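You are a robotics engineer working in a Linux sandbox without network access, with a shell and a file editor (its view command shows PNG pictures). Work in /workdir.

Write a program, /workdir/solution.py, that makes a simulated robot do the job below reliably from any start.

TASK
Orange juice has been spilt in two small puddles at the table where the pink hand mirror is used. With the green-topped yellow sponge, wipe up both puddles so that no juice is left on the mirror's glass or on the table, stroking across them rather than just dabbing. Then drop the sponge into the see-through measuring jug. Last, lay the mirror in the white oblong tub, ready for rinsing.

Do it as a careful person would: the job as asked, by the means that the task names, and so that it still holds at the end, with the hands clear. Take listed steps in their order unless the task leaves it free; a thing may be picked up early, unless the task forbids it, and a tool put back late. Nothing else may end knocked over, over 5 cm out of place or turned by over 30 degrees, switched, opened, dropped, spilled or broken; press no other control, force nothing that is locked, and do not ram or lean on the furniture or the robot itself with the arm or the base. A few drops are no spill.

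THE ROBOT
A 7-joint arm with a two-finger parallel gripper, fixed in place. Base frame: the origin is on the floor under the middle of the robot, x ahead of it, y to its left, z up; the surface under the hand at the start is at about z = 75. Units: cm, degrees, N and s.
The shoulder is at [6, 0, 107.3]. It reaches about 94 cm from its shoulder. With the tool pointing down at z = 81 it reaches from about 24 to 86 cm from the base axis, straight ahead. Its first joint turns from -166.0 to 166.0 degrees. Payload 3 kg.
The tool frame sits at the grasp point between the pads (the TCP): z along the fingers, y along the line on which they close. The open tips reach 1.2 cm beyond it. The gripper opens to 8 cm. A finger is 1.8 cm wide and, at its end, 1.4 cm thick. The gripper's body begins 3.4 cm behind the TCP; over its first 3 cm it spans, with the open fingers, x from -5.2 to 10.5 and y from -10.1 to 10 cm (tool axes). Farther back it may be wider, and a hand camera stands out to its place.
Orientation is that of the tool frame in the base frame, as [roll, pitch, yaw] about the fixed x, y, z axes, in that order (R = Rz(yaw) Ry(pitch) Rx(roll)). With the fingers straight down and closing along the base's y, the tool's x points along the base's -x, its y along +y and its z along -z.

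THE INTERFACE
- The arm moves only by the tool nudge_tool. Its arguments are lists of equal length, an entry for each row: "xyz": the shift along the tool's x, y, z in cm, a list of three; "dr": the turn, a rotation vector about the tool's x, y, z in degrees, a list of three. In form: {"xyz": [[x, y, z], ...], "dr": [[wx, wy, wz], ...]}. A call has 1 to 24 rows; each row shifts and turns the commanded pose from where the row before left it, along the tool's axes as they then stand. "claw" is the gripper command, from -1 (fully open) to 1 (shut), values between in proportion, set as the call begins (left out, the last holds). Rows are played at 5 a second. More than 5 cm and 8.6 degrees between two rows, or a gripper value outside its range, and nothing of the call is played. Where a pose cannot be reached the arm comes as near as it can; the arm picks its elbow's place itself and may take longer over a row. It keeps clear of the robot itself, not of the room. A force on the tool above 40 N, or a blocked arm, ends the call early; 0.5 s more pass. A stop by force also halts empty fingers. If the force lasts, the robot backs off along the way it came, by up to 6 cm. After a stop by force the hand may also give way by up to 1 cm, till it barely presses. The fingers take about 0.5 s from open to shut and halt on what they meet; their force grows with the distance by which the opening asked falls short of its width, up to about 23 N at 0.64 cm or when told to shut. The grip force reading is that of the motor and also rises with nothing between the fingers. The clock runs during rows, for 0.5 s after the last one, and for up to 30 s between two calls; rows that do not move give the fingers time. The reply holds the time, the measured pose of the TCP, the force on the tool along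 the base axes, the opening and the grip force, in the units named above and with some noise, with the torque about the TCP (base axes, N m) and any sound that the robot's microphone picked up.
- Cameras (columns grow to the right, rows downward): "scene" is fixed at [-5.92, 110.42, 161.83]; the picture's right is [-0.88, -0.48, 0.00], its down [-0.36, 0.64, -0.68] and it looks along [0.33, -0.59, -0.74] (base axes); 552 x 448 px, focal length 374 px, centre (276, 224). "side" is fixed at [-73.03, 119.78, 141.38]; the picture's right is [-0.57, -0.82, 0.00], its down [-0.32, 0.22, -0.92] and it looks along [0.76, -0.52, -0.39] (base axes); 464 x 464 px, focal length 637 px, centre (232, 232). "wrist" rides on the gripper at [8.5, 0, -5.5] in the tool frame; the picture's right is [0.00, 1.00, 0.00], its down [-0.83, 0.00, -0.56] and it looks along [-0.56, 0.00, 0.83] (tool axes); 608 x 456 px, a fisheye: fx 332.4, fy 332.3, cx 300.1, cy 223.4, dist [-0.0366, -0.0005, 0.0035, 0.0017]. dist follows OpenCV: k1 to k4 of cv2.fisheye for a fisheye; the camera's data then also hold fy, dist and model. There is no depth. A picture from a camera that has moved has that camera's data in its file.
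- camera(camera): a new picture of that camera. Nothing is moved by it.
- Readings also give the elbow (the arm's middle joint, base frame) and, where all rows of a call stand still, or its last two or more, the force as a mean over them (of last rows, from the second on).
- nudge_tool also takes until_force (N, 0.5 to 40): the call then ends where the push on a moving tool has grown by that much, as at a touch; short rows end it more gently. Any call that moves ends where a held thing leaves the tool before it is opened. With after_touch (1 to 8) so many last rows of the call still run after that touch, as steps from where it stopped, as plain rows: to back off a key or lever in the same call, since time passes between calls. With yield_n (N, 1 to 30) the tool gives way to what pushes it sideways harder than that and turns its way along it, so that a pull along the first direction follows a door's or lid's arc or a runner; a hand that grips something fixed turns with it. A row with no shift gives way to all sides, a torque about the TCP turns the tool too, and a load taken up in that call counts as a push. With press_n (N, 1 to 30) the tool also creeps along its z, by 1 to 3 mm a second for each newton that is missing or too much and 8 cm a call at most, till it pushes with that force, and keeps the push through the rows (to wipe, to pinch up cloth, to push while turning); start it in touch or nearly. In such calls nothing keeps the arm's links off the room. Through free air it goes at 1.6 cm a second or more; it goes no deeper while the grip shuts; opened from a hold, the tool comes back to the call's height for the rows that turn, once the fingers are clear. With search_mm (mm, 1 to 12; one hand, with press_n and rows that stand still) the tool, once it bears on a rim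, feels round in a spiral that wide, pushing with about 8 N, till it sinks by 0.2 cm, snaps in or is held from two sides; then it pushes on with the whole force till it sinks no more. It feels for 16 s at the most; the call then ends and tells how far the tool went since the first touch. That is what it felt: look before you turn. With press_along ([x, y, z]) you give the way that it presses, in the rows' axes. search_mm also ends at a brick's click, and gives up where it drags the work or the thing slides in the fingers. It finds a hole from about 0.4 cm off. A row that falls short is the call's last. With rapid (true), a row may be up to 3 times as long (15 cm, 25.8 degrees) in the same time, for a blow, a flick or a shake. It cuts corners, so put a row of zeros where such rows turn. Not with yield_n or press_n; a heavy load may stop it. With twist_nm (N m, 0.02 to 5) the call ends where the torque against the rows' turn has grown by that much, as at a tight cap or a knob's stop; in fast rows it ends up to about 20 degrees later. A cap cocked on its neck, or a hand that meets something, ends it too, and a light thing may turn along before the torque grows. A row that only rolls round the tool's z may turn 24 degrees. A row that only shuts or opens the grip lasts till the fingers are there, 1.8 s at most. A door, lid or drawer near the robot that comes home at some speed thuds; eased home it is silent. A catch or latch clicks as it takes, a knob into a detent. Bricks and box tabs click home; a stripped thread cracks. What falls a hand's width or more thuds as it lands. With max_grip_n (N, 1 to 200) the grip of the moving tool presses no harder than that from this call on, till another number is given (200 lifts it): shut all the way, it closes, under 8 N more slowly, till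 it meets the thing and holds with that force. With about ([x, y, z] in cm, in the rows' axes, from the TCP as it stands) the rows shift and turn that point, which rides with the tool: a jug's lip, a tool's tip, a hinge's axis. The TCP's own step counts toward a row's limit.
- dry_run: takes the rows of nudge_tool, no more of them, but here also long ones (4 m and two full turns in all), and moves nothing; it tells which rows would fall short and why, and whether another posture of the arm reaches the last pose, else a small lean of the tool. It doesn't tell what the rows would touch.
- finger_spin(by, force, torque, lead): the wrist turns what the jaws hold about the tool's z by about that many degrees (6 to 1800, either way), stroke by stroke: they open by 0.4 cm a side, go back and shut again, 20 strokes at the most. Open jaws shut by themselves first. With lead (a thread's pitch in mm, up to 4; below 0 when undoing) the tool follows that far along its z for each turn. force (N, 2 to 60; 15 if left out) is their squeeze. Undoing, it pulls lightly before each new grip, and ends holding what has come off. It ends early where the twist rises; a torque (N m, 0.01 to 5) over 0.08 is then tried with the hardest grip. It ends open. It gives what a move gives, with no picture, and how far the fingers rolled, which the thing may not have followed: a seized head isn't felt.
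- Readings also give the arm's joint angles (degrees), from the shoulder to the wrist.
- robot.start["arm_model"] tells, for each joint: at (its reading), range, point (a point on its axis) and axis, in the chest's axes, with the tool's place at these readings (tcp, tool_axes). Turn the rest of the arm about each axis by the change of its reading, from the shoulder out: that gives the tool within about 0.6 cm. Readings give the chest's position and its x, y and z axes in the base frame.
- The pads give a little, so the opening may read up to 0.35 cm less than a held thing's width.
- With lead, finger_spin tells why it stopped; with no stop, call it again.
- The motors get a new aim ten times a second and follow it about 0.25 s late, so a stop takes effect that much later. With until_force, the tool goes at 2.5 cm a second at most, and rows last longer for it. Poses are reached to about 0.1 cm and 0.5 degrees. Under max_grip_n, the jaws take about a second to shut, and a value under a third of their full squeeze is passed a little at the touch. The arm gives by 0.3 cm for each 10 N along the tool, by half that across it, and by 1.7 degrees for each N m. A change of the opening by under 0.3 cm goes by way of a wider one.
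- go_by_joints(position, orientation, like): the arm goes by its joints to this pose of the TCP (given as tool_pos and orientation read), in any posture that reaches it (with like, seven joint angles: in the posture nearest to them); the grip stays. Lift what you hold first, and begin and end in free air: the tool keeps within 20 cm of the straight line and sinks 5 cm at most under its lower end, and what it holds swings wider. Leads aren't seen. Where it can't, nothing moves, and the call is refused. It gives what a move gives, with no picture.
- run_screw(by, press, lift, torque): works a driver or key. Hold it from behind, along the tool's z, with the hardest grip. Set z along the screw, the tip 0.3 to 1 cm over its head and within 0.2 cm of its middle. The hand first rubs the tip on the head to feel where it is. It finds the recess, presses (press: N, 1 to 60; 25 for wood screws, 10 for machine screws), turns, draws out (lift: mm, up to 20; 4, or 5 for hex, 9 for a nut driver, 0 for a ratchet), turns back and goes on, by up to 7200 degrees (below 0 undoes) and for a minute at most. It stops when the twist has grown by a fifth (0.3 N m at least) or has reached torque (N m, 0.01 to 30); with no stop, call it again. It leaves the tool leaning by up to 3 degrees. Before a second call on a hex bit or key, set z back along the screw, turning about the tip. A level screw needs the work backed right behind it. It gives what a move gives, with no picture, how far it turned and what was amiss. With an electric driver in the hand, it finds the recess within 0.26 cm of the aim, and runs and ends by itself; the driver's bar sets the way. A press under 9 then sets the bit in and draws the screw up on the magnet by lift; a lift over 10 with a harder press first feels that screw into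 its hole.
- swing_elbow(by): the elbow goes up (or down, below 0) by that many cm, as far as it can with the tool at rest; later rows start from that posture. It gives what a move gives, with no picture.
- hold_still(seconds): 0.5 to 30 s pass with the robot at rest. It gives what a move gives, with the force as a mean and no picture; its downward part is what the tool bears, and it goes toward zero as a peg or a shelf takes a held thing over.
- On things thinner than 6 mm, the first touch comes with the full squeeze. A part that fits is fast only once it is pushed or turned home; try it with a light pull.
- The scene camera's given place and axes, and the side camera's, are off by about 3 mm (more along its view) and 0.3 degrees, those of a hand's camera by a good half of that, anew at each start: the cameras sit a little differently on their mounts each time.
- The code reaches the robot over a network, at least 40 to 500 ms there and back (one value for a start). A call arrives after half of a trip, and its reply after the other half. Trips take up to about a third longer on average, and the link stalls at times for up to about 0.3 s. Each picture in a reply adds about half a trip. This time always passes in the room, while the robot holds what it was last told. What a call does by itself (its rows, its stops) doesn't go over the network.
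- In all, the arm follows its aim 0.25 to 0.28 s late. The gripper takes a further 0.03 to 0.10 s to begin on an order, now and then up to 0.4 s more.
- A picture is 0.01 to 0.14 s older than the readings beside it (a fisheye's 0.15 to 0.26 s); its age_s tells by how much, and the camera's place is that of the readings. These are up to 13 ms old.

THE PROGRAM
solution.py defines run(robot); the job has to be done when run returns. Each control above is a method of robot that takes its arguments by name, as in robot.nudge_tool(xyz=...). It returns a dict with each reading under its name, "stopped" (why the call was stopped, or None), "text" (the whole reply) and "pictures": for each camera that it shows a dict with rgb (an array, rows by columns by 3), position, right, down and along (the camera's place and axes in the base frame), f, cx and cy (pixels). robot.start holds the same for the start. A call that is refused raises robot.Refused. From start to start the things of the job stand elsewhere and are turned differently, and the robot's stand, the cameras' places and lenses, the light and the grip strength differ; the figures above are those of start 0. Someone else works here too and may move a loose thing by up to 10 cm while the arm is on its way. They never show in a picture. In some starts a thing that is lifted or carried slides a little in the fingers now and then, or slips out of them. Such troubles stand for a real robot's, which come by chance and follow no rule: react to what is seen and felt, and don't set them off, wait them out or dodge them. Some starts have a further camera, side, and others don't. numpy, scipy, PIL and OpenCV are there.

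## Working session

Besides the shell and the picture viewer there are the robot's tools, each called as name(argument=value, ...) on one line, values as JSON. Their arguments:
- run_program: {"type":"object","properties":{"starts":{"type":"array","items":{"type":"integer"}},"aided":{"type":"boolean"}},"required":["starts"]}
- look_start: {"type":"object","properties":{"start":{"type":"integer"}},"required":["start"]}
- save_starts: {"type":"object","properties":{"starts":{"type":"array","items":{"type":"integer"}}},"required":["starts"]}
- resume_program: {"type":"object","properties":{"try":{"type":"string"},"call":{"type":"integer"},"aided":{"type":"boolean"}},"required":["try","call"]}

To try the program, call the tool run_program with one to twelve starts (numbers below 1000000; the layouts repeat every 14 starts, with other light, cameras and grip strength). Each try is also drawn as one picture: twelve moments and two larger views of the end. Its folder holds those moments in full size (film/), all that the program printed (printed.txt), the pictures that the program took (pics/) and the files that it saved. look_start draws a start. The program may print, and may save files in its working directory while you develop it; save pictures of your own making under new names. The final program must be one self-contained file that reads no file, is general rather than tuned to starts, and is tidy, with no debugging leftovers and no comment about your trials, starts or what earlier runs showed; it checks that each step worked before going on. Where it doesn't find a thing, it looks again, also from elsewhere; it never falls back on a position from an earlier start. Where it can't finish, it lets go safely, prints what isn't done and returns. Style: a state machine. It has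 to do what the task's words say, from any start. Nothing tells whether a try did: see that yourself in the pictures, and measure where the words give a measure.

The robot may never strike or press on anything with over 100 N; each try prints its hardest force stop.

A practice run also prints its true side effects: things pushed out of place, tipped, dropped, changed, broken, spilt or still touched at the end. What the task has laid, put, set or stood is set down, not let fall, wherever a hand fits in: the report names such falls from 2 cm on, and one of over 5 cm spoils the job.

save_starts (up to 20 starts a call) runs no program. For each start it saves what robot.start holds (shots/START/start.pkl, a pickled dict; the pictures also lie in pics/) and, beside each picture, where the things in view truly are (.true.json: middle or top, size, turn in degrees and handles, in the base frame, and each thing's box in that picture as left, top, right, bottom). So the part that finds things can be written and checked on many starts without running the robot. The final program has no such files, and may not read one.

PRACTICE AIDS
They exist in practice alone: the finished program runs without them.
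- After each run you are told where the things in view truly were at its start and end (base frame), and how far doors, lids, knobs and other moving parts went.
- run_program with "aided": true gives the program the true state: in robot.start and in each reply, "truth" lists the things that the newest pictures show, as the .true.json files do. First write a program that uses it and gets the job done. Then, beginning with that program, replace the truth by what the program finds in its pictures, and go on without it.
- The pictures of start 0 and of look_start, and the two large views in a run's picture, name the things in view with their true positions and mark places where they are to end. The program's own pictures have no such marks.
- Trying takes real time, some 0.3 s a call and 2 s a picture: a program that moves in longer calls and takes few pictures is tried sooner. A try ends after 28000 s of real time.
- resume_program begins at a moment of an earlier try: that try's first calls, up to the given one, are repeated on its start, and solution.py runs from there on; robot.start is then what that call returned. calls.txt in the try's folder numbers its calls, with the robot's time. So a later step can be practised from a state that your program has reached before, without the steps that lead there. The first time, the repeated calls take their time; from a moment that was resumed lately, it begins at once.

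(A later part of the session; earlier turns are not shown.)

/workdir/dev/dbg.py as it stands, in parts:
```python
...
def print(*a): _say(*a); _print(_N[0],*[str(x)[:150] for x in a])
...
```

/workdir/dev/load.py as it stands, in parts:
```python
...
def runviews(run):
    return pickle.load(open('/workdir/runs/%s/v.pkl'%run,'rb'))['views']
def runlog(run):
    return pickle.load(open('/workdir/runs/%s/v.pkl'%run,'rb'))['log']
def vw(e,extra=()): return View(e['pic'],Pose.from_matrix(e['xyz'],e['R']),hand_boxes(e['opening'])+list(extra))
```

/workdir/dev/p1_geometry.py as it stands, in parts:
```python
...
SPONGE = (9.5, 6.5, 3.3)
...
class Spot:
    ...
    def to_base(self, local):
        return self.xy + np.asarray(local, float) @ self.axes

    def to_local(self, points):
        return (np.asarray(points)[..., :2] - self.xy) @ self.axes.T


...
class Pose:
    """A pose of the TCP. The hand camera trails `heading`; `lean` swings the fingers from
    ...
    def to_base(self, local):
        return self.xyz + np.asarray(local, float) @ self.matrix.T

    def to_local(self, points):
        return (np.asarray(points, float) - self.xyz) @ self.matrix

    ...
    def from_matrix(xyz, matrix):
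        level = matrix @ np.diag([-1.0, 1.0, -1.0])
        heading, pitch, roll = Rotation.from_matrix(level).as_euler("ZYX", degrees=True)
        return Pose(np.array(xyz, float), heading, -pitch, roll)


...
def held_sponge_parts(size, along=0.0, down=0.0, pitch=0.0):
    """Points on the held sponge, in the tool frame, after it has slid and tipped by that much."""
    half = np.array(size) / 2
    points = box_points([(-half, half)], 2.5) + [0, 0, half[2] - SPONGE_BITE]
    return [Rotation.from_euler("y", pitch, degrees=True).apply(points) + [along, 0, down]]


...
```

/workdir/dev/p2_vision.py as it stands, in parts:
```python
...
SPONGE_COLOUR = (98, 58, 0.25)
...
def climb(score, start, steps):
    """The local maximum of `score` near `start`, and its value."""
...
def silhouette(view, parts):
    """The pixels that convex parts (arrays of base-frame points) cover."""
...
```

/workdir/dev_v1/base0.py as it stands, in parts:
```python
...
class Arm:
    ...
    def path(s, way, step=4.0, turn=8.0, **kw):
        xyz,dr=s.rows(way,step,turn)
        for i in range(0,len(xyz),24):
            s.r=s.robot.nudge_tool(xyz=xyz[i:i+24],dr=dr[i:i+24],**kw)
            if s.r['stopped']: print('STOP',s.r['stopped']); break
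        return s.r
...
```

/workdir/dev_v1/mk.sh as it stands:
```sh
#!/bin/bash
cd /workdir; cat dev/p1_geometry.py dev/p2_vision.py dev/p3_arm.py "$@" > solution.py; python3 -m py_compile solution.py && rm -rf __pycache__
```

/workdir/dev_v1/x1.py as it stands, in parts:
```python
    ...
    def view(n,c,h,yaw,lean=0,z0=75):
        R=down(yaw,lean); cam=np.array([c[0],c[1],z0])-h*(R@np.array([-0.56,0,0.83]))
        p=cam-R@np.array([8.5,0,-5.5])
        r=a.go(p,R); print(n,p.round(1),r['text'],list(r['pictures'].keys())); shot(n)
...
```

```bash
cd /workdir; cat dev/p5_job.py
```

```text
# ----------------------------------------------------------------------------- the job

MOST_VISITS, MOST_SETBACKS = 20, 5      # for each state
GLASS_LANES = (0, 0.8, -0.8)            # each is wiped once, and once more if juice is left
MOST_TABLE_WIPES = 6
PINCH = 0.66                            # of its width: holds the sponge without wringing it out
FINDERS = {"sponge": find_sponge, "mirror": find_mirror, "jug": find_jug, "tub": find_tub}
# Places of the hand camera for a close look: cm toward the robot and to the left, height, lean.
VIEWPOINTS = {"sponge": [(12, 0, 103, -5)], "mirror": [(8, 0, 108, -5)], "jug": [(5, 0, 105, 0)],
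              "tub": [(14, -10, 112, -5), (14, 10, 112, -5)]}
# Sweeps over the table: distance from the robot, angle to either side, number of pictures.
SWEEPS = ((41, 50, 6), (58, 52, 8), (49, 65, 11))


class State(Enum):
    SURVEY = "finding the things"
    FETCH_SPONGE = "taking the sponge"
    REST_SPONGE = "setting the sponge down for a better grip"
    WIPE_GLASS = "wiping the mirror's glass"
    WIPE_TABLE = "wiping the table"
    DROP_SPONGE = "dropping the sponge into the jug"
    FETCH_MIRROR = "taking the mirror"
    LAY_MIRROR = "laying the mirror in the tub"
    BACK_OFF = "backing off"
    GIVE_UP = "giving up"
    DONE = "done"


class Job:
    """The state machine. Each state is a method, which checks its work and returns the next."""

    def __init__(self, robot):
        self.robot = robot
        self.arm = Arm(robot, self.check_hold)
        self.plan = Planner(self.arm)
        self.at = self.plan.at
        self.to_do = [State.SURVEY, State.WIPE_GLASS, State.WIPE_TABLE, State.DROP_SPONGE,
                      State.LAY_MIRROR]
        self.unfinished = []        # steps that were carried out but didn't get their result
        self.held = None            # "sponge", "mirror" or None
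        self.seat = None            # how the held thing was last seen to sit in the fingers
        self.way_down = []          # poses that put the held thing back where it was taken
        self.sponge_home = None
        self.maybe_wet = []         # places on the table that are still to be looked over
        self.wipes = Counter()

    def run(self):
        state, visits, setbacks = State.SURVEY, Counter(), Counter()
        while state is not State.DONE:
            visits[state] += 1
            if visits[state] > MOST_VISITS or setbacks[state] >= MOST_SETBACKS:
                state = State.GIVE_UP
            try:
                state = getattr(self, state.name.lower())()
            except (Setback, self.robot.Refused) as trouble:
                print(f"Setback in {state.value}: {trouble}.")
                setbacks[state] += 1
                state = State.DONE if state is State.GIVE_UP else State.BACK_OFF
        left = ", ".join(step.value for step in self.unfinished + self.to_do)
        print(f"Not done: {left}." if left else "The job is done.")

    def next_state(self):
        if not self.to_do:
            return State.DONE
        if self.held or self.to_do[0] is State.SURVEY:
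            return self.to_do[0]
        return State.FETCH_MIRROR if self.to_do[0] is State.LAY_MIRROR else State.FETCH_SPONGE

    def finish_step(self, worked=True):
        step = self.to_do.pop(0)
        if not worked:
            self.unfinished.append(step)
        return self.next_state()

    # ---- states

    def survey(self):
        self.search([name for name in (*FINDERS, "puddle") if name not in self.at])
        self.sponge_home = self.at["sponge"].xy
        self.suspect(self.at["puddle"].xy)
        self.suspect(head_of(self.at["mirror"]))
        return self.finish_step()

    def fetch_sponge(self):
        for name, near in (("tub", 30), ("jug", 25)):
            if np.linalg.norm(self.at[name].xy - self.at["sponge"].xy) < near:
                self.locate(name)
        self.locate("sponge")
        grip = self.hover("sponge", self.plan.sponge_grip)
        self.descend(grip, OPEN)
        size = self.at["sponge"].size
        self.arm.set_opening(PINCH * size[1])
        self.take("sponge", held_sponge_parts(size), [grip, grip.backed(7)])
        if abs(grip.roll) + abs(grip.lean) > 4:
            return State.REST_SPONGE
        return self.next_state()

    def rest_sponge(self):
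        down = self.plan.resting_place(self.sponge_home)
        self.travel(down.backed(3))
        self.arm.move([down.backed(-2)], step=0.4, until_force=3)
        self.let_go(OPEN, down.xyz[:2])
        self.arm.move([down.backed(8)], step=2.5)
        return State.FETCH_SPONGE

    def wipe_glass(self):
        """The mirror is light and slides, so the strokes are gentle and run outward, and the
        mirror is looked at again after each pair of them."""
        view, head = self.look_at_glass()
        count = self.wipes["glass"]
        if count >= len(GLASS_LANES):
            clean = not len(self.juice_round(view, head, on_glass=True))
            if clean or count >= 2 * len(GLASS_LANES):
                return self.finish_step(clean)
        if not self.sponge_sits_well():
            return State.REST_SPONGE
        lane = GLASS_LANES[count % len(GLASS_LANES)]
        ends = [end.at(end.to_base([lane, 0, 0]))
                for end in self.plan.stroke_ends(head, TABLE + MIRROR_THICK, 4.5)]
        for start, end in (ends, ends[::-1]):
            self.stroke([blend(start, end, 0.15), end], press=1.1, step=0.45)
        self.wipes["glass"] += 1
        return State.WIPE_GLASS

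    def wipe_table(self):
        """Wipe the puddle, and then whatever drops show at the places that may be wet."""
        place = self.maybe_wet[0]
        view = self.look_aside(place)
        if self.wipes["table"]:
            drops = self.juice_round(view, place, on_glass=False)
            if not len(drops):
                self.maybe_wet.pop(0)
                return State.WIPE_TABLE if self.maybe_wet else self.finish_step()
            if self.wipes["table"] >= MOST_TABLE_WIPES:
                return self.finish_step(worked=False)
            place = drops[np.linalg.norm(drops - drops[0], axis=1) < 6].mean(0)
        if not self.sponge_sits_well():
            return State.REST_SPONGE
        first, last = self.plan.stroke_ends(place, TABLE, 5.5)
        self.stroke([end.at(end.to_base([lane, 0, 0]))
                     for lane in (0, 1.2, -1.2) for end in (first, last, first)], press=4, step=1.2)
        self.wipes["table"] += 1
        return State.WIPE_TABLE

    def drop_sponge(self):
        jug = self.locate("jug")
        if not self.sponge_sits_well():
            return State.REST_SPONGE
        above = self.plan.above_jug()
        self.travel(above)
        self.look()
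        drop = self.plan.over_jug(above.heading, above.lean)
        self.arm.move([drop.at(z=above.xyz[2]), drop], step=2)
        self.let_go(OPEN, jug.xy)
        self.arm.move([drop.at(z=drop.xyz[2] + 7)])
        if not sponge_in_jug(self.look_from(jug.xy, *VIEWPOINTS["jug"][0]), jug):
            raise Setback("the sponge isn't in the jug")
        return self.finish_step()

    def fetch_mirror(self):
        self.locate("tub")
        self.locate("mirror")
        grip = self.hover("mirror", self.plan.mirror_grip)
        self.descend(grip, HANDLE_OPENING, beyond=0.4)
        self.arm.set_opening(0)
        self.seat = HANDLE_GRIP, 60
        self.take("mirror", self.swinging_mirror(), [grip] + raising_arc(grip))
        return State.LAY_MIRROR

    def lay_mirror(self):
        tub = self.at["tub"]
        self.travel(self.plan.above_tub())
        seen = find_tub([self.look()], tub.xy, 12, expected=tub)
        if seen is None or np.linalg.norm(seen.xy - tub.xy) > 1.2:
            tub = self.locate("tub")
            self.travel(self.plan.above_tub())
        grip, droop = self.seat
        way = self.plan.laying(grip, droop - self.arm.pose.lean)
        self.arm.move(way[:-1], step=2.5)
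        self.arm.move(way[-1:], step=0.4, until_force=5)
        self.let_go(RELEASE_OPENING, tub.xy)
        self.arm.move([self.arm.pose.backed(8)], step=2)
        if not mirror_in_tub(self.look_from(tub.xy, 6, 0, 108), tub):
            raise Setback("the mirror doesn't lie in the tub")
        return self.finish_step()

    def back_off(self):
        here = self.arm.pose
        if here.xyz[2] < JUG_RIM + 8:
            self.arm.move([here.at(z=here.xyz[2] + 8).drawn_in()], step=2.5)
        return self.next_state()

    def give_up(self):
        """Put back what the fingers hold, and move clear."""
        if self.held:
            self.travel(self.way_down[0])
            self.arm.move(self.way_down, step=0.5, until_force=5)
            self.let_go(OPEN, self.arm.pose.xyz[:2])
        here = self.arm.pose
        self.arm.move([here.at(z=max(here.xyz[2], JUG_RIM + 8)).drawn_in()], step=2.5)
        return State.DONE

    # ---- looking

    def look(self):
        """A picture with the held thing blanked out, after noting how that sits in the fingers."""
        view, tool = self.arm.look(), self.arm.pose
        if self.held == "sponge":
            size = self.at["sponge"].size
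            self.seat = find_held_sponge(view, tool, size)
            parts = held_sponge_parts(size, *(self.seat or ()))
            self.plan.load = parts[0]
            view.blank_out(silhouette(view, [tool.to_base(parts[0])]))
        elif self.held == "mirror":
            self.seat = find_held_mirror(view, tool) or self.seat
            self.plan.load = np.vstack(self.swinging_mirror())
            view.blank_out(binary_fill_holes(view.mask(PINK) > 0))
        return view

    def look_from(self, target, *viewpoint, **options):
        self.travel(self.plan.viewpoint(target, *viewpoint, **options))
        return self.look()

    def look_aside(self, target, turn=0):
        """A picture from the side that lies farther in on the table, where the tub stands.
        From there the glass doesn't mirror the held sponge."""
        side = np.copysign(1, wrap(bearing(self.at["tub"].xy - target) - azimuth(target)))
        return self.look_from(target, 4, 13 * side, 100, turn=-turn * side)

    def search(self, names):
        """Sweep the hand camera over the table till all these things are found."""
        scene = View(self.robot.camera(camera="scene")["pictures"]["scene"])
        middle = polar(55, azimuth(self.arm.pose.xyz))
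        hint = find_sponge([scene], middle, 80) or find_mirror([scene], middle, 80)
        middle = polar(55, azimuth(hint.xy if hint else middle))
        missing = list(names)
        for distance, spread, count in SWEEPS:
            angles = azimuth(middle) + np.linspace(-spread, spread, count)
            if azimuth(self.arm.pose.xyz) > azimuth(middle):
                angles = angles[::-1]
            views = [self.look_from(polar(distance, angle), 0, 0, 119, -15) for angle in angles]
            for name in list(missing):
                if name in FINDERS:
                    found = FINDERS[name](views, middle, 55)
                else:
                    found = find_puddle(views, middle, 60, self.at.get("mirror"))
                if found:
                    self.at[name] = found
                    missing.remove(name)
            if not missing:
                return
        raise Setback(f"can't find the {' and the '.join(missing)}")

    def locate(self, name):
        """Look afresh at a thing, which someone may have moved; from elsewhere if need be."""
        last = self.at[name].xy
        for shift in ((0, 0), (0, 9), (8, 0), (0, -9), (-8, 0)):
            target = Spot(last, azimuth(last)).to_base(shift)
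            views = [self.look_from(target, *viewpoint) for viewpoint in VIEWPOINTS[name]]
            found = FINDERS[name](views, target, 14 if name in ("tub", "jug") else 24)
            if found:
                self.at[name] = found
                return found
        self.search([name])
        return self.at[name]

    def hover(self, name, plan_grip):
        """Bring the open hand over a thing and see it again from there. Returns the grip."""
        for _ in range(3):
            last = self.at[name].xy
            self.travel(plan_grip().backed(11), claw=claw_for(OPEN))
            seen = FINDERS[name]([self.look()], last, 20)
            if seen is None:
                raise Setback(f"the {name} is no longer in sight")
            self.at[name] = seen
            if np.linalg.norm(seen.xy - last) < 1.5:
                return plan_grip()
        raise Setback(f"the {name} doesn't stay put")

    def look_at_glass(self):
        """A picture that shows all of the mirror's glass, and the middle of the glass."""
        for _ in range(3):
            last = head_of(self.at["mirror"])
            view = self.look_aside(last)
            seen = find_mirror([view], last, 18)
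            self.at["mirror"] = seen or self.locate("mirror")
            head = head_of(self.at["mirror"])
            self.suspect(head)
            if seen and np.linalg.norm(head - last) < 2:
                return view, head
        raise Setback("the mirror doesn't stay put")

    def juice_round(self, view, centre, on_glass):
        """Points at which juice shows in this view, and also in a second one from elsewhere."""
        def traces_in(picture):
            if on_glass:
                return find_traces(picture, centre, GLASS_RADIUS, TABLE + MIRROR_THICK)
            traces = find_traces(picture, centre, 10, TABLE)
            return traces[mirror_distance(self.at["mirror"].to_local(traces)) > 1]

        first = traces_in(view)
        if not len(first):
            return first
        second = traces_in(self.look_aside(centre, turn=35))
        return second[KDTree(first).query(second)[0] < 0.6]

    def suspect(self, place):
        if all(np.linalg.norm(place - known) > 3 for known in self.maybe_wet):
            self.maybe_wet.append(place)

    def sponge_sits_well(self):
        if self.seat is None:
            return False
        along, down, pitch = self.seat
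        return abs(along) < 1.5 and down < 1.0 and abs(pitch) < 7

    def swinging_mirror(self):
        """Points wherever the held mirror may hang, since it can turn between the fingers."""
        return [part for droop in (40, 65, 90) for part in held_mirror_parts(self.seat[0], droop)]

    # ---- handling

    def travel(self, goal, **options):
        step = 3 if self.held == "mirror" else LONGEST_STEP
        self.arm.move(self.plan.route(goal), step=step, **options)

    def descend(self, grip, opening, beyond=0.0):
        """Bring the fingers down round a thing, and that far beyond to feel for the table."""
        self.arm.move([grip.backed(9.5)], claw=claw_for(opening))
        self.arm.move([grip.backed(1.5)], step=0.5, until_force=4)
        if gap(self.arm.pose, grip.backed(1.5)) < 0.8:
            self.arm.move([grip.backed(-beyond)], step=0.3, until_force=3)
        if abs(grip.to_local(self.arm.pose.xyz)[2]) > 0.6:
            raise Setback("the fingers met something on their way down")

    def take(self, name, parts, way_up):
        self.held, self.plan.load, self.way_down = name, np.vstack(parts), way_up[::-1]
        self.check_hold()
        self.arm.move(way_up[1:], step=2.5)

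    def check_hold(self):
        if self.held and (self.arm.opening < 0.8 or self.arm.reading["gripper_force"] < 1.0):
            name = self.held
            self.note_release(self.arm.pose.xyz[:2])
            raise Setback(f"the {name} isn't in the fingers")

    def note_release(self, place):
        self.at[self.held] = replace(self.at[self.held], xy=place)
        self.held, self.plan.load = None, NO_LOAD

    def let_go(self, opening, place):
        self.note_release(place)
        self.arm.set_opening(opening)

    def stroke(self, poses, press, step):
        """Touch the sponge down at the first pose and wipe through the others with that force."""
        self.travel(poses[0].backed(3))
        self.arm.move([poses[0].backed(1.2)], step=2)
        self.arm.move([poses[0].backed(-1)], step=0.2, until_force=2.5)
        self.arm.stand(6, press_n=press)
        for pose in poses[1:]:
            self.arm.move([self.arm.pose.at(pose.xyz)], step=step, press_n=press)
        self.arm.move([self.arm.pose.backed(3)], step=2)


def run(robot):
    Job(robot).run()
```

```bash
cd /workdir; cat dev/dbg.py dev/load.py dev/lg.py dev/sv.py dev/mk.sh; cat tmp/t1.py; ls; ls runs 2>/dev/null | tail -20
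```

```text
# ---- development overlay
import pickle as _pk, traceback as _tb
_LOG=[]; _VIEWS=[]; _OUT=[]; _N=[0]; _ST=['']; _LAST={}
_print=print
def _say(*a): _OUT.append('%4d '%_N[0]+' '.join(map(str,a)))
def print(*a): _say(*a); _print(_N[0],*[str(x)[:150] for x in a])
def _wrap_state(n):
    f=getattr(Job,n)
    def g(self,*a,**k):
        _say('>> %s t=%.0f'%(n,self.arm.reading['t'])); _ST[0]=n
        if n=='rest_sponge': print('rest',self.seat and _r1(self.seat))
        return f(self,*a,**k)
    setattr(Job,n,g)
for _s in State:
    if _s is not State.DONE: _wrap_state(_s.name.lower())
class _Spy:
    def __init__(s,r): s._r=r; s.Refused=r.Refused; s.start=r.start
    def __getattr__(s,n):
        f=getattr(s._r,n)
        def g(**k):
            _N[0]+=1
            r=f(**k)
            if n=='camera': s.pic=r['pictures'][k['camera']]
            if n=='nudge_tool':
                _LOG.append((_N[0],_ST[0],{a:b for a,b in k.items() if a not in('xyz','dr')},len(k['xyz']),{a:b for a,b in r.items() if a!='pictures'}))
                t=[l[:90] for l in r['text'].split('\n') if 'reach' in l or 'sound' in l or 'heard' in l]
                if (r['stopped'] and 'until_force' not in k) or t: _say('   call',(r['stopped'] or '')[:60],t,r['tool_pos'],r['gripper_width'],r['gripper_force'])
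                for o in r.get('truth',[]) or []:
                    if 'centre' in o and o['name'] in('sponge','hand mirror','measuring jug','soaking tub'):
                        c=np.array(o['centre']); b=_LAST.get(o['name']); _LAST[o['name']]=c
                        if b is not None and np.linalg.norm(c-b)>1 and abs(c[2]-b[2])<0.3 and np.linalg.norm(c-r['tool_pos'])>4 and (c[2]<77 or o['name'] in('measuring jug','soaking tub')):
                            print('MOVED',o['name'],b,c,_ST[0],'d%.0f'%np.linalg.norm(b-r['tool_pos']))
            return r
        return g
_look=Arm.look
def _look2(self,*a,**k):
    v=_look(self,*a,**k); _VIEWS.append(dict(n=_N[0],state=_ST[0],pic=self.robot.pic,xyz=self.pose.xyz,R=self.pose.matrix,opening=self.opening,truth=self.reading.get('truth'))); return v
Arm.look=_look2
def _after(C,n,fn):
    f=getattr(C,n)
    def g(self,*a,**k):
        r=f(self,*a,**k); fn(self,r,*a); return r
    setattr(C,n,g)
_r1=lambda x:np.round(x,1).tolist()
_P=lambda p:'%s h%.0f l%.0f r%.0f'%(_r1(p.xyz),p.heading,p.lean,p.roll)
_after(Job,'search',lambda s,r,*a:_say('   found',{k:(_r1(v.xy),round(v.yaw)) for k,v in s.at.items()}))
_after(Job,'locate',lambda s,r,n:_say('   located',n,_r1(r.xy),round(r.yaw),r.size))
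_after(Job,'look',lambda s,r:s.held and _say('   seat',s.seat and _r1(s.seat),s.arm.opening,s.arm.reading['gripper_force']))
_after(Planner,'sponge_grip',lambda s,r:_say('   grip',_P(r),_r1(s.clearances(r.to_base(hand_points(8))))))
_after(Planner,'mirror_grip',lambda s,r:_say('   grip',_P(r)))
_after(Planner,'stroke_ends',lambda s,r,*a:_say('   strokes',_P(r[0]),_r1(r[1].xyz)))
_after(Planner,'above_jug',lambda s,r,*a:_say('   drop',_P(r)))
_after(Planner,'laying',lambda s,r,*a:_say('   lay',_P(r[1]),'->',_P(r[-1])))
def _spyfn(n,fmt):
    f=globals()[n]
    def g(*a,**k):
        r=f(*a,**k); _say('  ',n,fmt(r,*a)); return r
    globals()[n]=g
_spyfn('find_traces',lambda r,v,c,reach,z:(reach,len(r),_r1(c),len(r) and _r1(r.mean(0))))
_spyfn('find_tub',lambda r,*a:r and (_r1(r.xy),round(r.yaw)))
def run(robot):
    try: Job(_Spy(robot)).run()
    except Exception: _print(_tb.format_exc()[-900:])
    open('log.txt','w').write('\n'.join(_OUT)+'\n')
    _pk.dump(dict(views=_VIEWS,log=_LOG),open('v.pkl','wb'))
import sys; sys.path.insert(0,'/workdir/dev')
exec(''.join(open('/workdir/dev/%s.py'%n).read() for n in ('p1_geometry','p2_vision','p3_arm','p4_plan','p5_job')))
from tools import grid,label,datasets,pickle,glob,loadpic,ortho,chroma
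import time
def views_of(D,kind):
    return [View(p,Pose.from_matrix(t,R),hand_boxes(8)) for n,p,t,R in D['pics'] if n==kind]
def err(s,t,per=360):
    if s is None: return '   --none--   '
    return '%4.2f %5.1f'%(np.linalg.norm(s.xy-t[:2]), wrap(s.yaw-t[2],per) if len(t)>2 else 0)
def runviews(run):
    return pickle.load(open('/workdir/runs/%s/v.pkl'%run,'rb'))['views']
def runlog(run):
    return pickle.load(open('/workdir/runs/%s/v.pkl'%run,'rb'))['log']
def vw(e,extra=()): return View(e['pic'],Pose.from_matrix(e['xyz'],e['R']),hand_boxes(e['opening'])+list(extra))
exec(open('/workdir/dev/load.py').read())
run=sys.argv[1]; a,b=int(sys.argv[2]),int(sys.argv[3])
for n,st,k,rows,r in runlog(run):
    T={o['name']:o for o in r.get('truth',[])}
    f=lambda nm:(nm[-3:],T[nm].get('centre',T[nm].get('top')),T[nm].get('yaw'),T[nm].get('tilt')) if nm in T else ''
    if a<=n<=b: print(n,st[:7],k,rows,r['t'],r['tool_pos'],r['ft_force'],r['gripper_width'],r['gripper_force'],(r['stopped'] or '')[:40],*[f(x) for x in sys.argv[4:]])
exec(open('/workdir/dev/load.py').read())
run=sys.argv[1]; a,b=int(sys.argv[2]),int(sys.argv[3])
V=[e for e in runviews(run) if a<=e['n']<=b][:12]
ims=[label(cv2.resize(e['pic']['rgb']*(110/e['pic']['rgb'].mean()),None,fx=0.8,fy=0.8,interpolation=cv2.INTER_AREA),'%d %s'%(e['n'],e['state'])) for e in V]
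grid(ims,min(4,len(ims)) if len(ims)!=6 and len(ims)!=9 else 3,'/workdir/tmp/a.png')
#!/bin/bash
cd /workdir; cat dev/p1_geometry.py dev/p2_vision.py dev/p3_arm.py dev/p4_plan.py dev/p5_job.py "$@" > solution.py; python3 -m py_compile solution.py && rm -rf __pycache__
exec(open('/workdir/dev/load.py').read())
for run in ('013_start0','013_start6','013_start2'):
    n=0
    for e in runviews(run):
        v=vw(e); tool=Pose.from_matrix(e['xyz'],e['R'])
        if 2.4<e['opening']<2.8: print(run,e['n'],np.round(find_held_mirror(v,tool),1))
        if not 4.2<e['opening']<4.6 or e['state']=='lay_mirror': continue
        n+=1
        if n<4: print(run,e['n'],np.round(find_held_sponge(v,tool,SPONGE),1))
for tub in (Spot(np.array([86.3,32.5]),66),Spot(np.array([25.3,85.4]),129),Spot(np.array([52.2,55]),62)):
    t0=time.time()
    for skew in (0,-5,5):
        w=laying_way(tub,skew,-7.6,55); print(skew,np.round(w[-1].xyz,1),np.round([w[-1].lean,w[-1].roll]))
    print(time.time()-t0)
    for p in w: print('   ',np.round(tub.to_local(p.xyz),1),round(p.xyz[2],1),round(p.lean),round(p.roll))
dev
dev_v1
pics
runs
shots
solution.py
start0
tmp
014_start6
014_start7
014_start8
014_start9
015_start1
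015_start11
015_start12
015_start13
015_start2
015_start6
015_start9
016_start11
017_start11
018_start0
018_start1
018_start11
018_start13
018_start2
018_start6
018_start9
```

```bash
cd /workdir; cat > tmp/s.py <<'E'
exec(open('/workdir/dev/load.py').read())
for run in sys.argv[1:]:
  for n,st,k,rows,r in runlog(run):
    if r['stopped'] and ('until_force' not in k or 'above' in r['stopped'] or 'block' in r['stopped']) or np.linalg.norm(r['ft_force'])>12: print(run,n,st,k,r['stopped'],r['tool_pos'],r['ft_force'],r['joint angles'])
E
python3 tmp/s.py 018_start6; grep -n -i "force\|block" runs/018_start6/calls.txt | head -30; ls runs/018_start6; cat runs/018_start6/log.txt | cut -c1-170
```

```text
018_start6 38 fetch_sponge {'claw': -0.07250000000000001} stopped in row 3: the held thing left the tool; the commanded pose is now the measured one [55.52, 21.38, 77.29] [-0.1, -0.1, 0.3] [8.1, 31.3, 13.4, 127.1, -17.5, 23.5, -69.2]
calls.txt
film
film.png
log.txt
pics
printed.txt
solution.py
v.pkl
   0 >> survey t=0
  25    found {'sponge': ([55.3, 21.5], 105), 'mirror': ([40.6, 36.1], 94), 'jug': ([33.5, -10.7], 0), 'tub': ([86.6, 32.6], 66), 'puddle': ([40.0, 14.2], 0)}
  25 >> fetch_sponge t=22
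  29    located sponge [55.3, 21.6] 105 (9.5, 6.5, 3.3)
  30    grip [55.3, 21.6, 77.2] h105 l0 r0 [9.5, 19.6]
  34    grip [55.5, 21.4, 77.2] h105 l0 r0 [9.3, 19.5]
  38    call stopped in row 3: the held thing left the tool; the commande [] [55.52, 21.38, 77.29] 4.5 6.2
  39 >> wipe_glass t=56
  43    seat [-0.2, 0.4, 1.8] 4.43 6.3
  44    strokes [43.5, 39.3, 78.9] h51 l0 r0 [36.5, 44.9, 78.9]
  56 >> wipe_glass t=85
  60    seat [-0.2, 0.4, 1.3] 4.41 5.7
  61    strokes [43.5, 39.3, 78.9] h51 l0 r0 [36.5, 44.9, 78.9]
  73 >> wipe_glass t=113
  77    seat [-0.2, 0.4, 1.7] 4.42 6.1
  78    strokes [43.5, 39.3, 78.9] h51 l0 r0 [36.5, 44.9, 78.9]
  90 >> wipe_glass t=142
  94    seat [-0.2, 0.4, 1.7] 4.4 6.1
  94    find_traces (5.3, 0, [40.0, 42.1], 0)
  94 >> wipe_table t=145
  98    seat [-0.3, 0.5, 2.1] 4.4 6.5
  99    strokes [43.7, 10.1, 77.9] h43 l0 r0 [36.3, 18.2, 77.9]
 112 >> wipe_table t=176
 116    seat [-0.2, 0.3, 0.6] 4.41 5.7
 116    find_traces (10, 0, [40.0, 14.2], 0)
 116 >> wipe_table t=179
 120    seat [-0.3, 0.4, 2.0] 4.41 6.4
 120    find_traces (10, 0, [40.1, 42.1], 0)
 120 >> drop_sponge t=183
 124    seat [-0.4, 0.5, 2.3] 4.41 6.5
 124    located jug [33.3, -10.6] 0 ()
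 125    drop [33.0, -11.4, 99.7] h-111 l-75 r0
 128    seat None 4.41 5.9
 130    call  ['heard: thud'] [33.08, -11.11, 94.68] 8.0 0.0
 135 >> fetch_mirror t=207
 143    located tub [86.2, 31.9] 65 ()
 147    located mirror [40.6, 36.1] 94 ()
 148    grip [41.1, 28.5, 76.2] h94 l0 r0
 152    grip [41.2, 28.8, 76.2] h94 l0 r0
 157 >> lay_mirror t=238
 160    seat [-8.8, 87.1] 2.58 25.9
 160    find_tub ([86.0, 31.6], 65)
 161    lay [83.2, 29.4, 96.3] h60 l7 r-6 -> [81.6, 25.0, 79.4] h60 l0 r-0
 169 The job is done.
```

```bash
cd /workdir; cat runs/018_start6/calls.txt | cut -c1-150 | sed -n '1,60p'; cat runs/018_start6/printed.txt; python3 - <<'E'
exec(open('/workdir/dev/load.py').read())
for n,st,k,rows,r in runlog('018_start6'):
    if r['stopped'] or len(r['text'].split('\n'))>14: print(n,st,k,(r['stopped'] or '')[:110])
print(r['text'])
E
```

```text
1 0.2 s camera
2 1.1 s dry_run
3 3.0 s nudge_tool
4 4.1 s hold_still
5 4.2 s camera
6 4.6 s dry_run
7 6.0 s nudge_tool
8 7.2 s hold_still
9 7.3 s camera
10 7.7 s dry_run
11 9.3 s nudge_tool
12 10.4 s hold_still
13 10.5 s camera
14 10.9 s dry_run
15 13.2 s nudge_tool
16 14.4 s hold_still
17 14.5 s camera
18 14.9 s dry_run
19 17.2 s nudge_tool
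20 18.3 s hold_still
21 18.5 s camera
22 18.8 s dry_run
23 21.1 s nudge_tool
24 22.3 s hold_still
25 22.4 s camera
26 35.5 s dry_run
27 39.3 s nudge_tool
28 40.5 s hold_still
29 40.6 s camera
30 41.2 s dry_run
31 44.3 s nudge_tool
32 45.4 s hold_still
33 45.5 s camera
34 46.1 s dry_run
35 47.0 s nudge_tool
36 50.8 s nudge_tool
37 52.5 s nudge_tool
38 54.0 s nudge_tool
39 55.7 s nudge_tool
40 55.9 s dry_run
41 58.3 s nudge_tool
42 59.5 s hold_still
43 59.6 s camera
44 60.2 s dry_run
45 61.8 s nudge_tool
46 62.7 s nudge_tool
47 65.7 s nudge_tool
48 67.5 s nudge_tool
49 71.6 s nudge_tool
50 72.7 s nudge_tool
51 73.9 s nudge_tool
52 74.8 s nudge_tool
53 77.8 s nudge_tool
54 79.6 s nudge_tool
55 83.7 s nudge_tool
56 84.7 s nudge_tool
57 84.9 s dry_run
58 86.5 s nudge_tool
59 87.7 s hold_still
60 87.8 s camera
169 The job is done.
38 fetch_sponge {'claw': -0.07250000000000001} stopped in row 3: the held thing left the tool; the commanded pose is now the measured one
47 wipe_glass {'until_force': 2.5} stopped in row 12: the force on the tool changed by as much as was asked; the commanded pose now lies on the r
53 wipe_glass {'until_force': 2.5} stopped in row 12: the force on the tool changed by as much as was asked; the commanded pose now lies on the r
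64 wipe_glass {'until_force': 2.5} stopped in row 12: the force on the tool changed by as much as was asked; the commanded pose now lies on the r
70 wipe_glass {'until_force': 2.5} stopped in row 12: the force on the tool changed by as much as was asked; the commanded pose now lies on the r
81 wipe_glass {'until_force': 2.5} stopped in row 12: the force on the tool changed by as much as was asked; the commanded pose now lies on the r
87 wipe_glass {'until_force': 2.5} stopped in row 11: the force on the tool changed by as much as was asked; the commanded pose now lies on the r
102 wipe_table {'until_force': 2.5} stopped in row 11: the force on the tool changed by as much as was asked; the commanded pose now lies on the r
155 fetch_mirror {'until_force': 3} stopped in row 7: the force on the tool passed its limit at 40 N (the readings are from after the stop); the c
t: 257.8
tool_pos: [76.44, 27.98, 101.8]
orientation: [179.9, -5.0, -158.5]
ft_force: [-0.7, 0.4, -0.1]
torque: [0.02, -0.02, 0.02]
gripper_width: 4.23
gripper_force: 0.1
joint angles: [20.9, 50.5, 1.6, 48.6, -1.1, 86.0, 0.5]
elbow: [33.5, 10.51, 121.13]
joints allow a turn about the tool's z of: [120.0, -220.0]
chest position: [0.01, 0.02, 107.29]
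chest axes: [[1.0, 0.0, -0.0001], [0.0, 1.0, 0.0], [0.0001, 0.0, 1.0]]
stops so far: 1, the hardest at 40 N
```

```bash
cd /workdir; python3 dev/lg.py 018_start6 148 167 'hand mirror' | cut -c1-260; python3 - <<'E'
exec(open('/workdir/dev/load.py').read())
import glob,os
for d in sorted(glob.glob('/workdir/runs/01[5-8]*')):
  run=os.path.basename(d)
  try: L=runlog(run)
  except Exception: continue
  for n,st,k,rows,r in L:
    if st=='fetch_mirror' and k.get('until_force')==3: print(run,n,rows,(r['stopped'] or '')[:70],r['tool_pos'],r['ft_force'])
E
```

```text
149 fetch_m {'claw': -1.0} 8 224.1 [41.21, 28.23, 87.05] [0.8, 0.2, -0.9] 8.0 0.1  ('ror', [40.7, 36.2, 75.6], 94.0, 0)
153 fetch_m {'claw': -0.3999999999999999} 1 226.7 [41.28, 28.85, 85.74] [1.1, 0.6, -0.1] 5.59 0.1  ('ror', [40.7, 36.2, 75.6], 94.0, 0)
154 fetch_m {'until_force': 4} 16 230.7 [41.12, 28.78, 77.76] [0.1, 0.3, 1.0] 5.59 0.1  ('ror', [40.7, 36.2, 75.6], 94.0, 0)
155 fetch_m {'until_force': 3} 7 232.8 [41.11, 28.76, 76.22] [0.4, -0.2, 0.1] 5.59 0.0 stopped in row 7: the force on the tool  ('ror', [40.7, 36.2, 75.6], 94.0, 0)
156 fetch_m {'claw': 1.0} 4 234.6 [41.12, 28.77, 76.23] [0.2, 0.2, 0.4] 2.55 26.2  ('ror', [40.7, 36.2, 75.6], 94.0, 0)
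157 fetch_m {} 13 237.9 [40.86, 34.33, 97.69] [-0.1, -0.3, -1.8] 2.57 26.0  ('ror', [40.8, 35.1, 89.0], 94.0, 78)
158 lay_mir {} 16 242.6 [77.84, 25.57, 104.87] [-0.1, -0.4, -1.1] 2.58 26.6  ('ror', [77.6, 25.1, 96.0], 67.0, 86)
162 lay_mir {} 24 250.8 [81.62, 25.09, 80.03] [0.5, 0.5, -0.2] 2.52 26.3  ('ror', [84.9, 31.2, 77.8], 62.0, 9)
163 lay_mir {'until_force': 5} 2 252.6 [81.59, 25.01, 79.38] [0.9, -0.1, -0.6] 2.52 25.9  ('ror', [84.9, 31.2, 77.4], 62.0, 7)
164 lay_mir {'claw': -0.050000000000000044} 4 254.3 [81.59, 25.0, 79.39] [0.0, 0.2, -0.9] 4.23 0.1  ('ror', [84.8, 31.3, 76.0], 61.0, 0)
165 lay_mir {} 4 255.7 [81.64, 24.9, 87.53] [0.1, 0.0, -0.9] 4.23 0.0  ('ror', [84.8, 31.3, 76.0], 61.0, 0)
167 lay_mir {} 6 257.8 [76.44, 27.98, 101.8] [-0.7, 0.4, -0.1] 4.23 0.1  ('ror', [84.8, 31.3, 76.0], 61.0, 0)
018_start0 168 6 stopped in row 6: the force on the tool changed by as much as was aske [-0.01, 66.45, 76.25] [1.5, 0.6, 0.5]
018_start1 159 7 stopped in row 7: the force on the tool changed by as much as was aske [46.94, 37.45, 76.25] [0.0, 0.1, 0.7]
018_start11 164 7 stopped in row 3: the force on the tool changed by as much as was aske [6.91, 59.47, 77.36] [0.6, 0.2, 0.9]
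018_start11 186 6 stopped in row 6: the force on the tool changed by as much as was aske [0.2, 61.39, 76.24] [-0.3, -0.8, 0.3]
018_start13 446 6 stopped in row 6: the force on the tool changed by as much as was aske [15.64, 55.04, 76.23] [0.1, 0.3, 0.3]
018_start13 469 7 stopped in row 7: the force on the tool changed by as much as was aske [15.58, 55.68, 76.23] [0.6, -1.4, 0.6]
018_start2 191 7 stopped in row 7: the force on the tool changed by as much as was aske [41.89, 42.75, 76.22] [-0.9, -0.1, 0.6]
018_start6 155 7 stopped in row 7: the force on the tool passed its limit at 40 N (the  [41.11, 28.76, 76.22] [0.4, -0.2, 0.1]
018_start9 433 7 stopped in row 7: the force on the tool changed by as much as was aske [2.88, 63.23, 76.22] [-0.1, -0.3, 0.7]
018_start9 458 7 stopped in row 7: the force on the tool changed by as much as was aske [3.04, 63.05, 76.22] [0.6, -2.6, 4.8]
```

```bash
cd /workdir; cat > tmp/t5.py <<'E'
exec(open('/workdir/dev/load.py').read())
import os
def fit2(view, tool, size, dark):
    in_sight = (view.usable > 0.99)
    mask = binary_fill_holes(view.mask(SPONGE_COLOUR) > 0)
    in_sight &= mask | (view.hsv[...,2] > dark)
    mask &= in_sight
    rounded = np.subtract(size, (0.5, 0.3, 0.0))
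    def overlap(guess):
        drawn = silhouette(view, [tool.to_base(part) for part in held_sponge_parts(rounded,*guess)]) & in_sight
        return np.count_nonzero(drawn & mask) / max(np.count_nonzero(drawn | mask), 1)
    s,q=climb(overlap,(0,0,0),(0.8,0.4,6))
    return np.round([*s,q*10],1).tolist()
for run in ['018_start%d'%k for k in (0,1,2,6,9,11,13)]:
    V=[e for e in runviews(run) if 4.2<e['opening']<4.6 and e['state'] not in('lay_mirror','fetch_mirror')]
    for e in V[::max(1,len(V)//5)]+V[-1:]:
        v=vw(e); tool=Pose.from_matrix(e['xyz'],e['R'])
        T={o['name']:o for o in e['truth']}
        print(run,e['n'],e['state'],[fit2(v,tool,SPONGE,d) for d in (0,0.08,0.12)],np.round(tool.to_local(T['sponge']['centre']),1) if 'sponge' in T else '',T.get('sponge',{}).get('tilt'))
E
OMP_NUM_THREADS=1 python3 tmp/t5.py
```

```text
018_start0 55 wipe_glass [[0.4, 0.1, 0.9, 9.6], [0.4, 0.1, 0.9, 9.6], [0.4, 0.1, 0.9, 9.6]] [0.3 0.  0.7] None
018_start0 72 wipe_glass [[0.3, 0.2, 1.7, 9.6], [0.3, 0.2, 1.7, 9.6], [0.3, 0.2, 1.7, 9.6]] [0.3 0.1 0.7] None
018_start0 89 wipe_glass [[0.4, 0.2, 1.3, 9.6], [0.4, 0.2, 1.3, 9.6], [0.4, 0.2, 1.3, 9.6]] [0.3 0.  0.8] None
018_start0 106 wipe_glass [[0.3, 0.2, 1.8, 9.6], [0.3, 0.2, 1.8, 9.6], [0.3, 0.2, 1.8, 9.6]] [0.3 0.  0.7] None
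018_start0 110 wipe_table [[0.3, 0.2, 1.6, 9.6], [0.3, 0.2, 1.6, 9.6], [0.3, 0.2, 1.6, 9.6]] [0.3 0.  0.7] None
018_start0 128 wipe_table [[0.3, 0.1, 1.7, 9.6], [0.3, 0.1, 1.7, 9.6], [0.3, 0.1, 1.7, 9.6]] [0.2 0.  0.8] None
018_start0 132 wipe_table [[0.3, 0.1, 1.0, 9.6], [0.3, 0.1, 1.0, 9.6], [0.3, 0.1, 1.0, 9.6]] [ 0.1 -0.   0.7] None
018_start0 136 drop_sponge [[0.2, 0.1, 2.8, 9.6], [0.2, 0.1, 2.8, 9.6], [0.2, 0.1, 2.8, 9.6]] [ 0.2 -0.   0.7] None
018_start0 140 drop_sponge [[0.2, 0.1, 1.7, 9.6], [0.2, 0.1, 1.7, 9.6], [0.2, 0.1, 1.7, 9.6]] [ 0.1 -0.   0.7] None
018_start0 140 drop_sponge [[0.2, 0.1, 1.7, 9.6], [0.2, 0.1, 1.7, 9.6], [0.2, 0.1, 1.7, 9.6]] [ 0.1 -0.   0.7] None
018_start1 47 wipe_glass [[0.2, 0.3, 1.4, 9.7], [0.2, 0.3, 1.4, 9.7], [0.2, 0.3, 1.3, 9.7]] [ 0.1 -0.   0.7] None
018_start1 64 wipe_glass [[0.2, 0.3, 0.2, 9.7], [0.2, 0.3, 0.2, 9.7], [0.2, 0.3, 0.2, 9.7]] [0.  0.1 0.7] None
018_start1 81 wipe_glass [[0.2, 0.3, 0.6, 9.7], [0.2, 0.3, 0.6, 9.7], [0.2, 0.3, 0.6, 9.7]] [0.  0.1 0.8] None
018_start1 98 wipe_glass [[0.2, 0.3, 0.5, 9.7], [0.2, 0.3, 0.5, 9.7], [0.2, 0.3, 0.5, 9.7]] [0.1 0.  0.7] None
018_start1 102 wipe_table [[0.1, 0.3, 0.7, 9.3], [0.1, 0.3, 0.7, 9.3], [0.1, 0.3, 0.7, 9.3]] [ 0.1 -0.   0.8] None
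018_start1 120 wipe_table [[0.1, 0.3, 1.4, 9.3], [0.1, 0.3, 1.4, 9.3], [0.1, 0.3, 1.4, 9.3]] [ 0.  -0.   0.7] None
018_start1 124 wipe_table [[0.1, 0.3, 0.6, 9.7], [0.1, 0.3, 0.6, 9.7], [0.1, 0.3, 0.6, 9.7]] [ 0.  -0.   0.7] None
018_start1 128 drop_sponge [[0.0, 0.3, 1.2, 9.6], [0.0, 0.3, 1.2, 9.6], [0.0, 0.3, 1.1, 9.6]] [0.  0.1 0.7] None
018_start1 132 drop_sponge [[-0.1, 0.4, 1.8, 5.5], [-0.1, 0.4, 2.2, 9.5], [-0.1, 0.4, 2.8, 9.5]] [-0.   0.   0.7] None
018_start1 132 drop_sponge [[-0.1, 0.4, 1.8, 5.5], [-0.1, 0.4, 2.2, 9.5], [-0.1, 0.4, 2.8, 9.5]] [-0.   0.   0.7] None
018_start2 78 wipe_glass [[-0.3, 0.7, -1.7, 9.5], [-0.3, 0.7, -1.7, 9.5], [-0.3, 0.7, -1.7, 9.5]] [-0.4  0.   0.6] None
018_start2 95 wipe_glass [[-0.3, 0.7, -1.4, 9.4], [-0.3, 0.7, -1.4, 9.4], [-0.3, 0.7, -1.4, 9.4]] [-0.4 -0.   0.7] None
018_start2 112 wipe_glass [[-0.4, 0.7, -2.9, 9.5], [-0.4, 0.6, -2.7, 9.5], [-0.4, 0.6, -2.7, 9.5]] [-0.4  0.   0.7] None
018_start2 129 wipe_glass [[-0.3, 0.6, -4.7, 9.4], [-0.3, 0.6, -4.7, 9.4], [-0.3, 0.6, -4.6, 9.4]] [-0.5 -0.   0.7] None
018_start2 133 wipe_table [[-0.3, 0.5, -4.7, 9.4], [-0.3, 0.5, -4.7, 9.4], [-0.3, 0.5, -4.6, 9.4]] [-0.5 -0.   0.7] None
018_start2 151 wipe_table [[-0.4, 0.6, -2.4, 9.4], [-0.4, 0.6, -2.4, 9.4], [-0.4, 0.7, -1.4, 9.5]] [-0.4  0.   0.7] None
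018_start2 155 wipe_table [[-0.4, 0.6, -2.9, 9.4], [-0.4, 0.6, -2.9, 9.4], [-0.4, 0.7, -1.4, 9.5]] [-0.5  0.   0.7] None
018_start2 159 drop_sponge [[-0.5, 0.5, -3.2, 8.7], [-0.5, 0.6, -0.9, 9.5], [-0.5, 0.5, -1.4, 9.5]] [-0.5  0.   0.6] None
018_start2 163 drop_sponge [[-0.4, 0.6, -1.2, 4.5], [-0.6, 0.8, -0.6, 9.3], [-0.6, 0.8, -0.1, 9.3]] [-0.5 -0.   0.6] None
018_start2 163 drop_sponge [[-0.4, 0.6, -1.2, 4.5], [-0.6, 0.8, -0.6, 9.3], [-0.6, 0.8, -0.1, 9.3]] [-0.5 -0.   0.6] None
018_start6 43 wipe_glass [[-0.2, 0.4, 1.8, 9.6], [-0.2, 0.4, 1.8, 9.7], [-0.2, 0.4, 1.8, 9.7]] [-0.2  0.   0.7] None
018_start6 60 wipe_glass [[-0.2, 0.4, 1.3, 9.6], [-0.2, 0.4, 1.3, 9.6], [-0.2, 0.4, 1.3, 9.6]] [-0.3 -0.   0.7] None
018_start6 77 wipe_glass [[-0.2, 0.4, 1.7, 9.6], [-0.2, 0.4, 1.7, 9.6], [-0.2, 0.4, 1.7, 9.6]] [-0.4  0.   0.8] None
018_start6 94 wipe_glass [[-0.2, 0.4, 1.7, 9.6], [-0.2, 0.4, 1.7, 9.6], [-0.2, 0.4, 1.7, 9.6]] [-0.3 -0.   0.7] None
018_start6 98 wipe_table [[-0.3, 0.5, 2.1, 9.6], [-0.3, 0.5, 2.1, 9.6], [-0.3, 0.5, 0.7, 9.6]] [-0.4  0.   0.7] None
018_start6 116 wipe_table [[-0.2, 0.3, 0.6, 9.3], [-0.2, 0.3, 0.6, 9.6], [-0.3, 0.4, 1.3, 9.6]] [-0.3  0.   0.8] None
018_start6 120 wipe_table [[-0.3, 0.4, 2.0, 9.6], [-0.3, 0.4, 1.5, 9.6], [-0.3, 0.4, 2.0, 9.6]] [-0.3 -0.   0.7] None
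018_start6 124 drop_sponge [[-0.4, 0.5, 2.3, 8.4], [-0.4, 0.5, 2.0, 9.5], [-0.4, 0.5, 1.9, 9.5]] [-0.3  0.   0.7] None
018_start6 128 drop_sponge [[-0.2, 0.5, -7.1, 3.3], [-0.3, 0.6, -6.9, 8.9], [-0.2, 0.6, -8.0, 8.9]] [-0.3 -0.   0.7] None
018_start6 128 drop_sponge [[-0.2, 0.5, -7.1, 3.3], [-0.3, 0.6, -6.9, 8.9], [-0.2, 0.6, -8.0, 8.9]] [-0.3 -0.   0.7] None
018_start9 44 wipe_glass [[0.1, 0.4, 0.3, 9.6], [0.1, 0.4, 0.3, 9.6], [0.1, 0.4, 0.3, 9.6]] [-0.2 -0.   0.7] None
018_start9 99 wipe_table [[0.1, 0.4, -1.5, 9.5], [0.1, 0.4, -1.3, 9.6], [0.1, 0.4, -0.1, 9.6]] [-0.2 -0.   0.7] None
018_start9 148 drop_sponge [[-0.3, 1.4, 14.9, 9.2], [-0.2, 0.5, -0.1, 9.6], [-0.2, 0.5, 0.2, 9.6]] [-0.5 -0.   0.9] None
018_start9 240 drop_sponge [[-0.2, 1.2, 14.7, 9.4], [-0.2, 0.6, 4.8, 9.6], [-0.2, 0.6, 4.8, 9.6]] [-0.4 -0.1  0.7] None
018_start9 332 drop_sponge [[-0.1, 1.3, 14.7, 9.3], [-0.1, 0.9, 8.5, 9.7], [-0.1, 0.9, 8.5, 9.7]] [-0.4 -0.   0.7] None
018_start9 405 drop_sponge [[-0.2, 0.5, 1.1, 9.3], [-0.2, 0.5, -0.3, 9.5], [-0.2, 0.5, -0.3, 9.5]] [-0.6  0.   0.7] None
018_start9 405 drop_sponge [[-0.2, 0.5, 1.1, 9.3], [-0.2, 0.5, -0.3, 9.5], [-0.2, 0.5, -0.3, 9.5]] [-0.6  0.   0.7] None
018_start11 51 wipe_glass [[0.2, 0.4, -0.0, 9.5], [0.2, 0.4, 0.0, 9.5], [0.2, 0.4, 0.0, 9.5]] [-0.2 -0.   0.8] None
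018_start11 68 wipe_glass [[0.2, 0.4, -0.6, 9.5], [0.2, 0.4, -0.6, 9.5], [0.2, 0.4, -0.6, 9.5]] [-0.2 -0.   0.8] None
018_start11 85 wipe_glass [[0.1, 0.4, -0.4, 9.5], [0.1, 0.4, -0.4, 9.5], [0.1, 0.4, -0.4, 9.5]] [-0.3 -0.   0.8] None
018_start11 102 wipe_glass [[0.1, 0.4, -0.9, 9.5], [0.1, 0.4, -0.9, 9.5], [0.1, 0.4, -0.9, 9.5]] [-0.2 -0.   0.9] None
018_start11 106 wipe_table [[0.1, 0.3, -1.5, 9.1], [0.1, 0.3, -1.6, 9.5], [0.1, 0.3, -1.6, 9.5]] [-0.3  0.   0.8] None
018_start11 125 wipe_table [[0.1, 0.4, -0.2, 8.9], [0.1, 0.4, -0.4, 9.5], [0.1, 0.4, -0.7, 9.5]] [-0.2  0.   0.8] None
018_start11 129 wipe_table [[0.1, 0.3, -1.6, 9.5], [0.1, 0.3, -1.6, 9.5], [0.1, 0.3, -1.6, 9.5]] [-0.2 -0.   0.7] None
018_start11 133 drop_sponge [[-0.0, 0.4, -0.2, 8.4], [-0.0, 0.4, -0.1, 9.4], [-0.0, 0.4, -0.1, 9.4]] [-0.3  0.1  0.8] None
018_start11 137 drop_sponge [[-0.7, 7.2, 50.3, 4.0], [-0.1, 0.5, -0.2, 9.1], [-0.1, 0.6, -0.1, 9.1]] [-0.3 -0.   0.8] None
018_start11 137 drop_sponge [[-0.7, 7.2, 50.3, 4.0], [-0.1, 0.5, -0.2, 9.1], [-0.1, 0.6, -0.1, 9.1]] [-0.3 -0.   0.8] None
018_start13 51 wipe_glass [[-0.1, 0.4, 2.4, 9.7], [-0.1, 0.4, 2.4, 9.7], [-0.1, 0.4, 2.4, 9.7]] [ 0.1 -0.   0.7] None
018_start13 102 wipe_glass [[-0.1, 0.4, 2.4, 9.7], [-0.1, 0.4, 2.4, 9.7], [-0.1, 0.4, 2.2, 9.7]] [ 0.1 -0.   0.8] None
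018_start13 128 wipe_table [[-0.1, 0.4, 1.5, 9.6], [-0.1, 0.4, 1.5, 9.6], [-0.1, 0.4, 1.6, 9.6]] [ 0.  -0.   0.7] None
018_start13 167 drop_sponge [[-0.2, 1.0, 10.7, 9.6], [-0.1, 0.6, 4.9, 9.7], [-0.1, 0.6, 4.9, 9.7]] [0.  0.  0.7] None
018_start13 260 drop_sponge [[-0.3, 1.0, 7.8, 9.3], [0.0, 0.3, 1.4, 9.6], [0.0, 0.2, 0.9, 9.6]] [ 0.1 -0.   0.5] None
018_start13 353 drop_sponge [[-0.2, 0.8, 11.3, 9.6], [-0.1, 0.3, 3.9, 9.6], [-0.1, 0.3, 3.9, 9.6]] [-0.   0.   0.5] None
018_start13 419 drop_sponge [[0.0, 0.2, -0.5, 9.2], [0.0, 0.2, 0.2, 9.6], [0.0, 0.2, -0.0, 9.6]] [-0.   0.   0.5] None
018_start13 419 drop_sponge [[0.0, 0.2, -0.5, 9.2], [0.0, 0.2, 0.2, 9.6], [0.0, 0.2, -0.0, 9.6]] [-0.   0.   0.5] None
```

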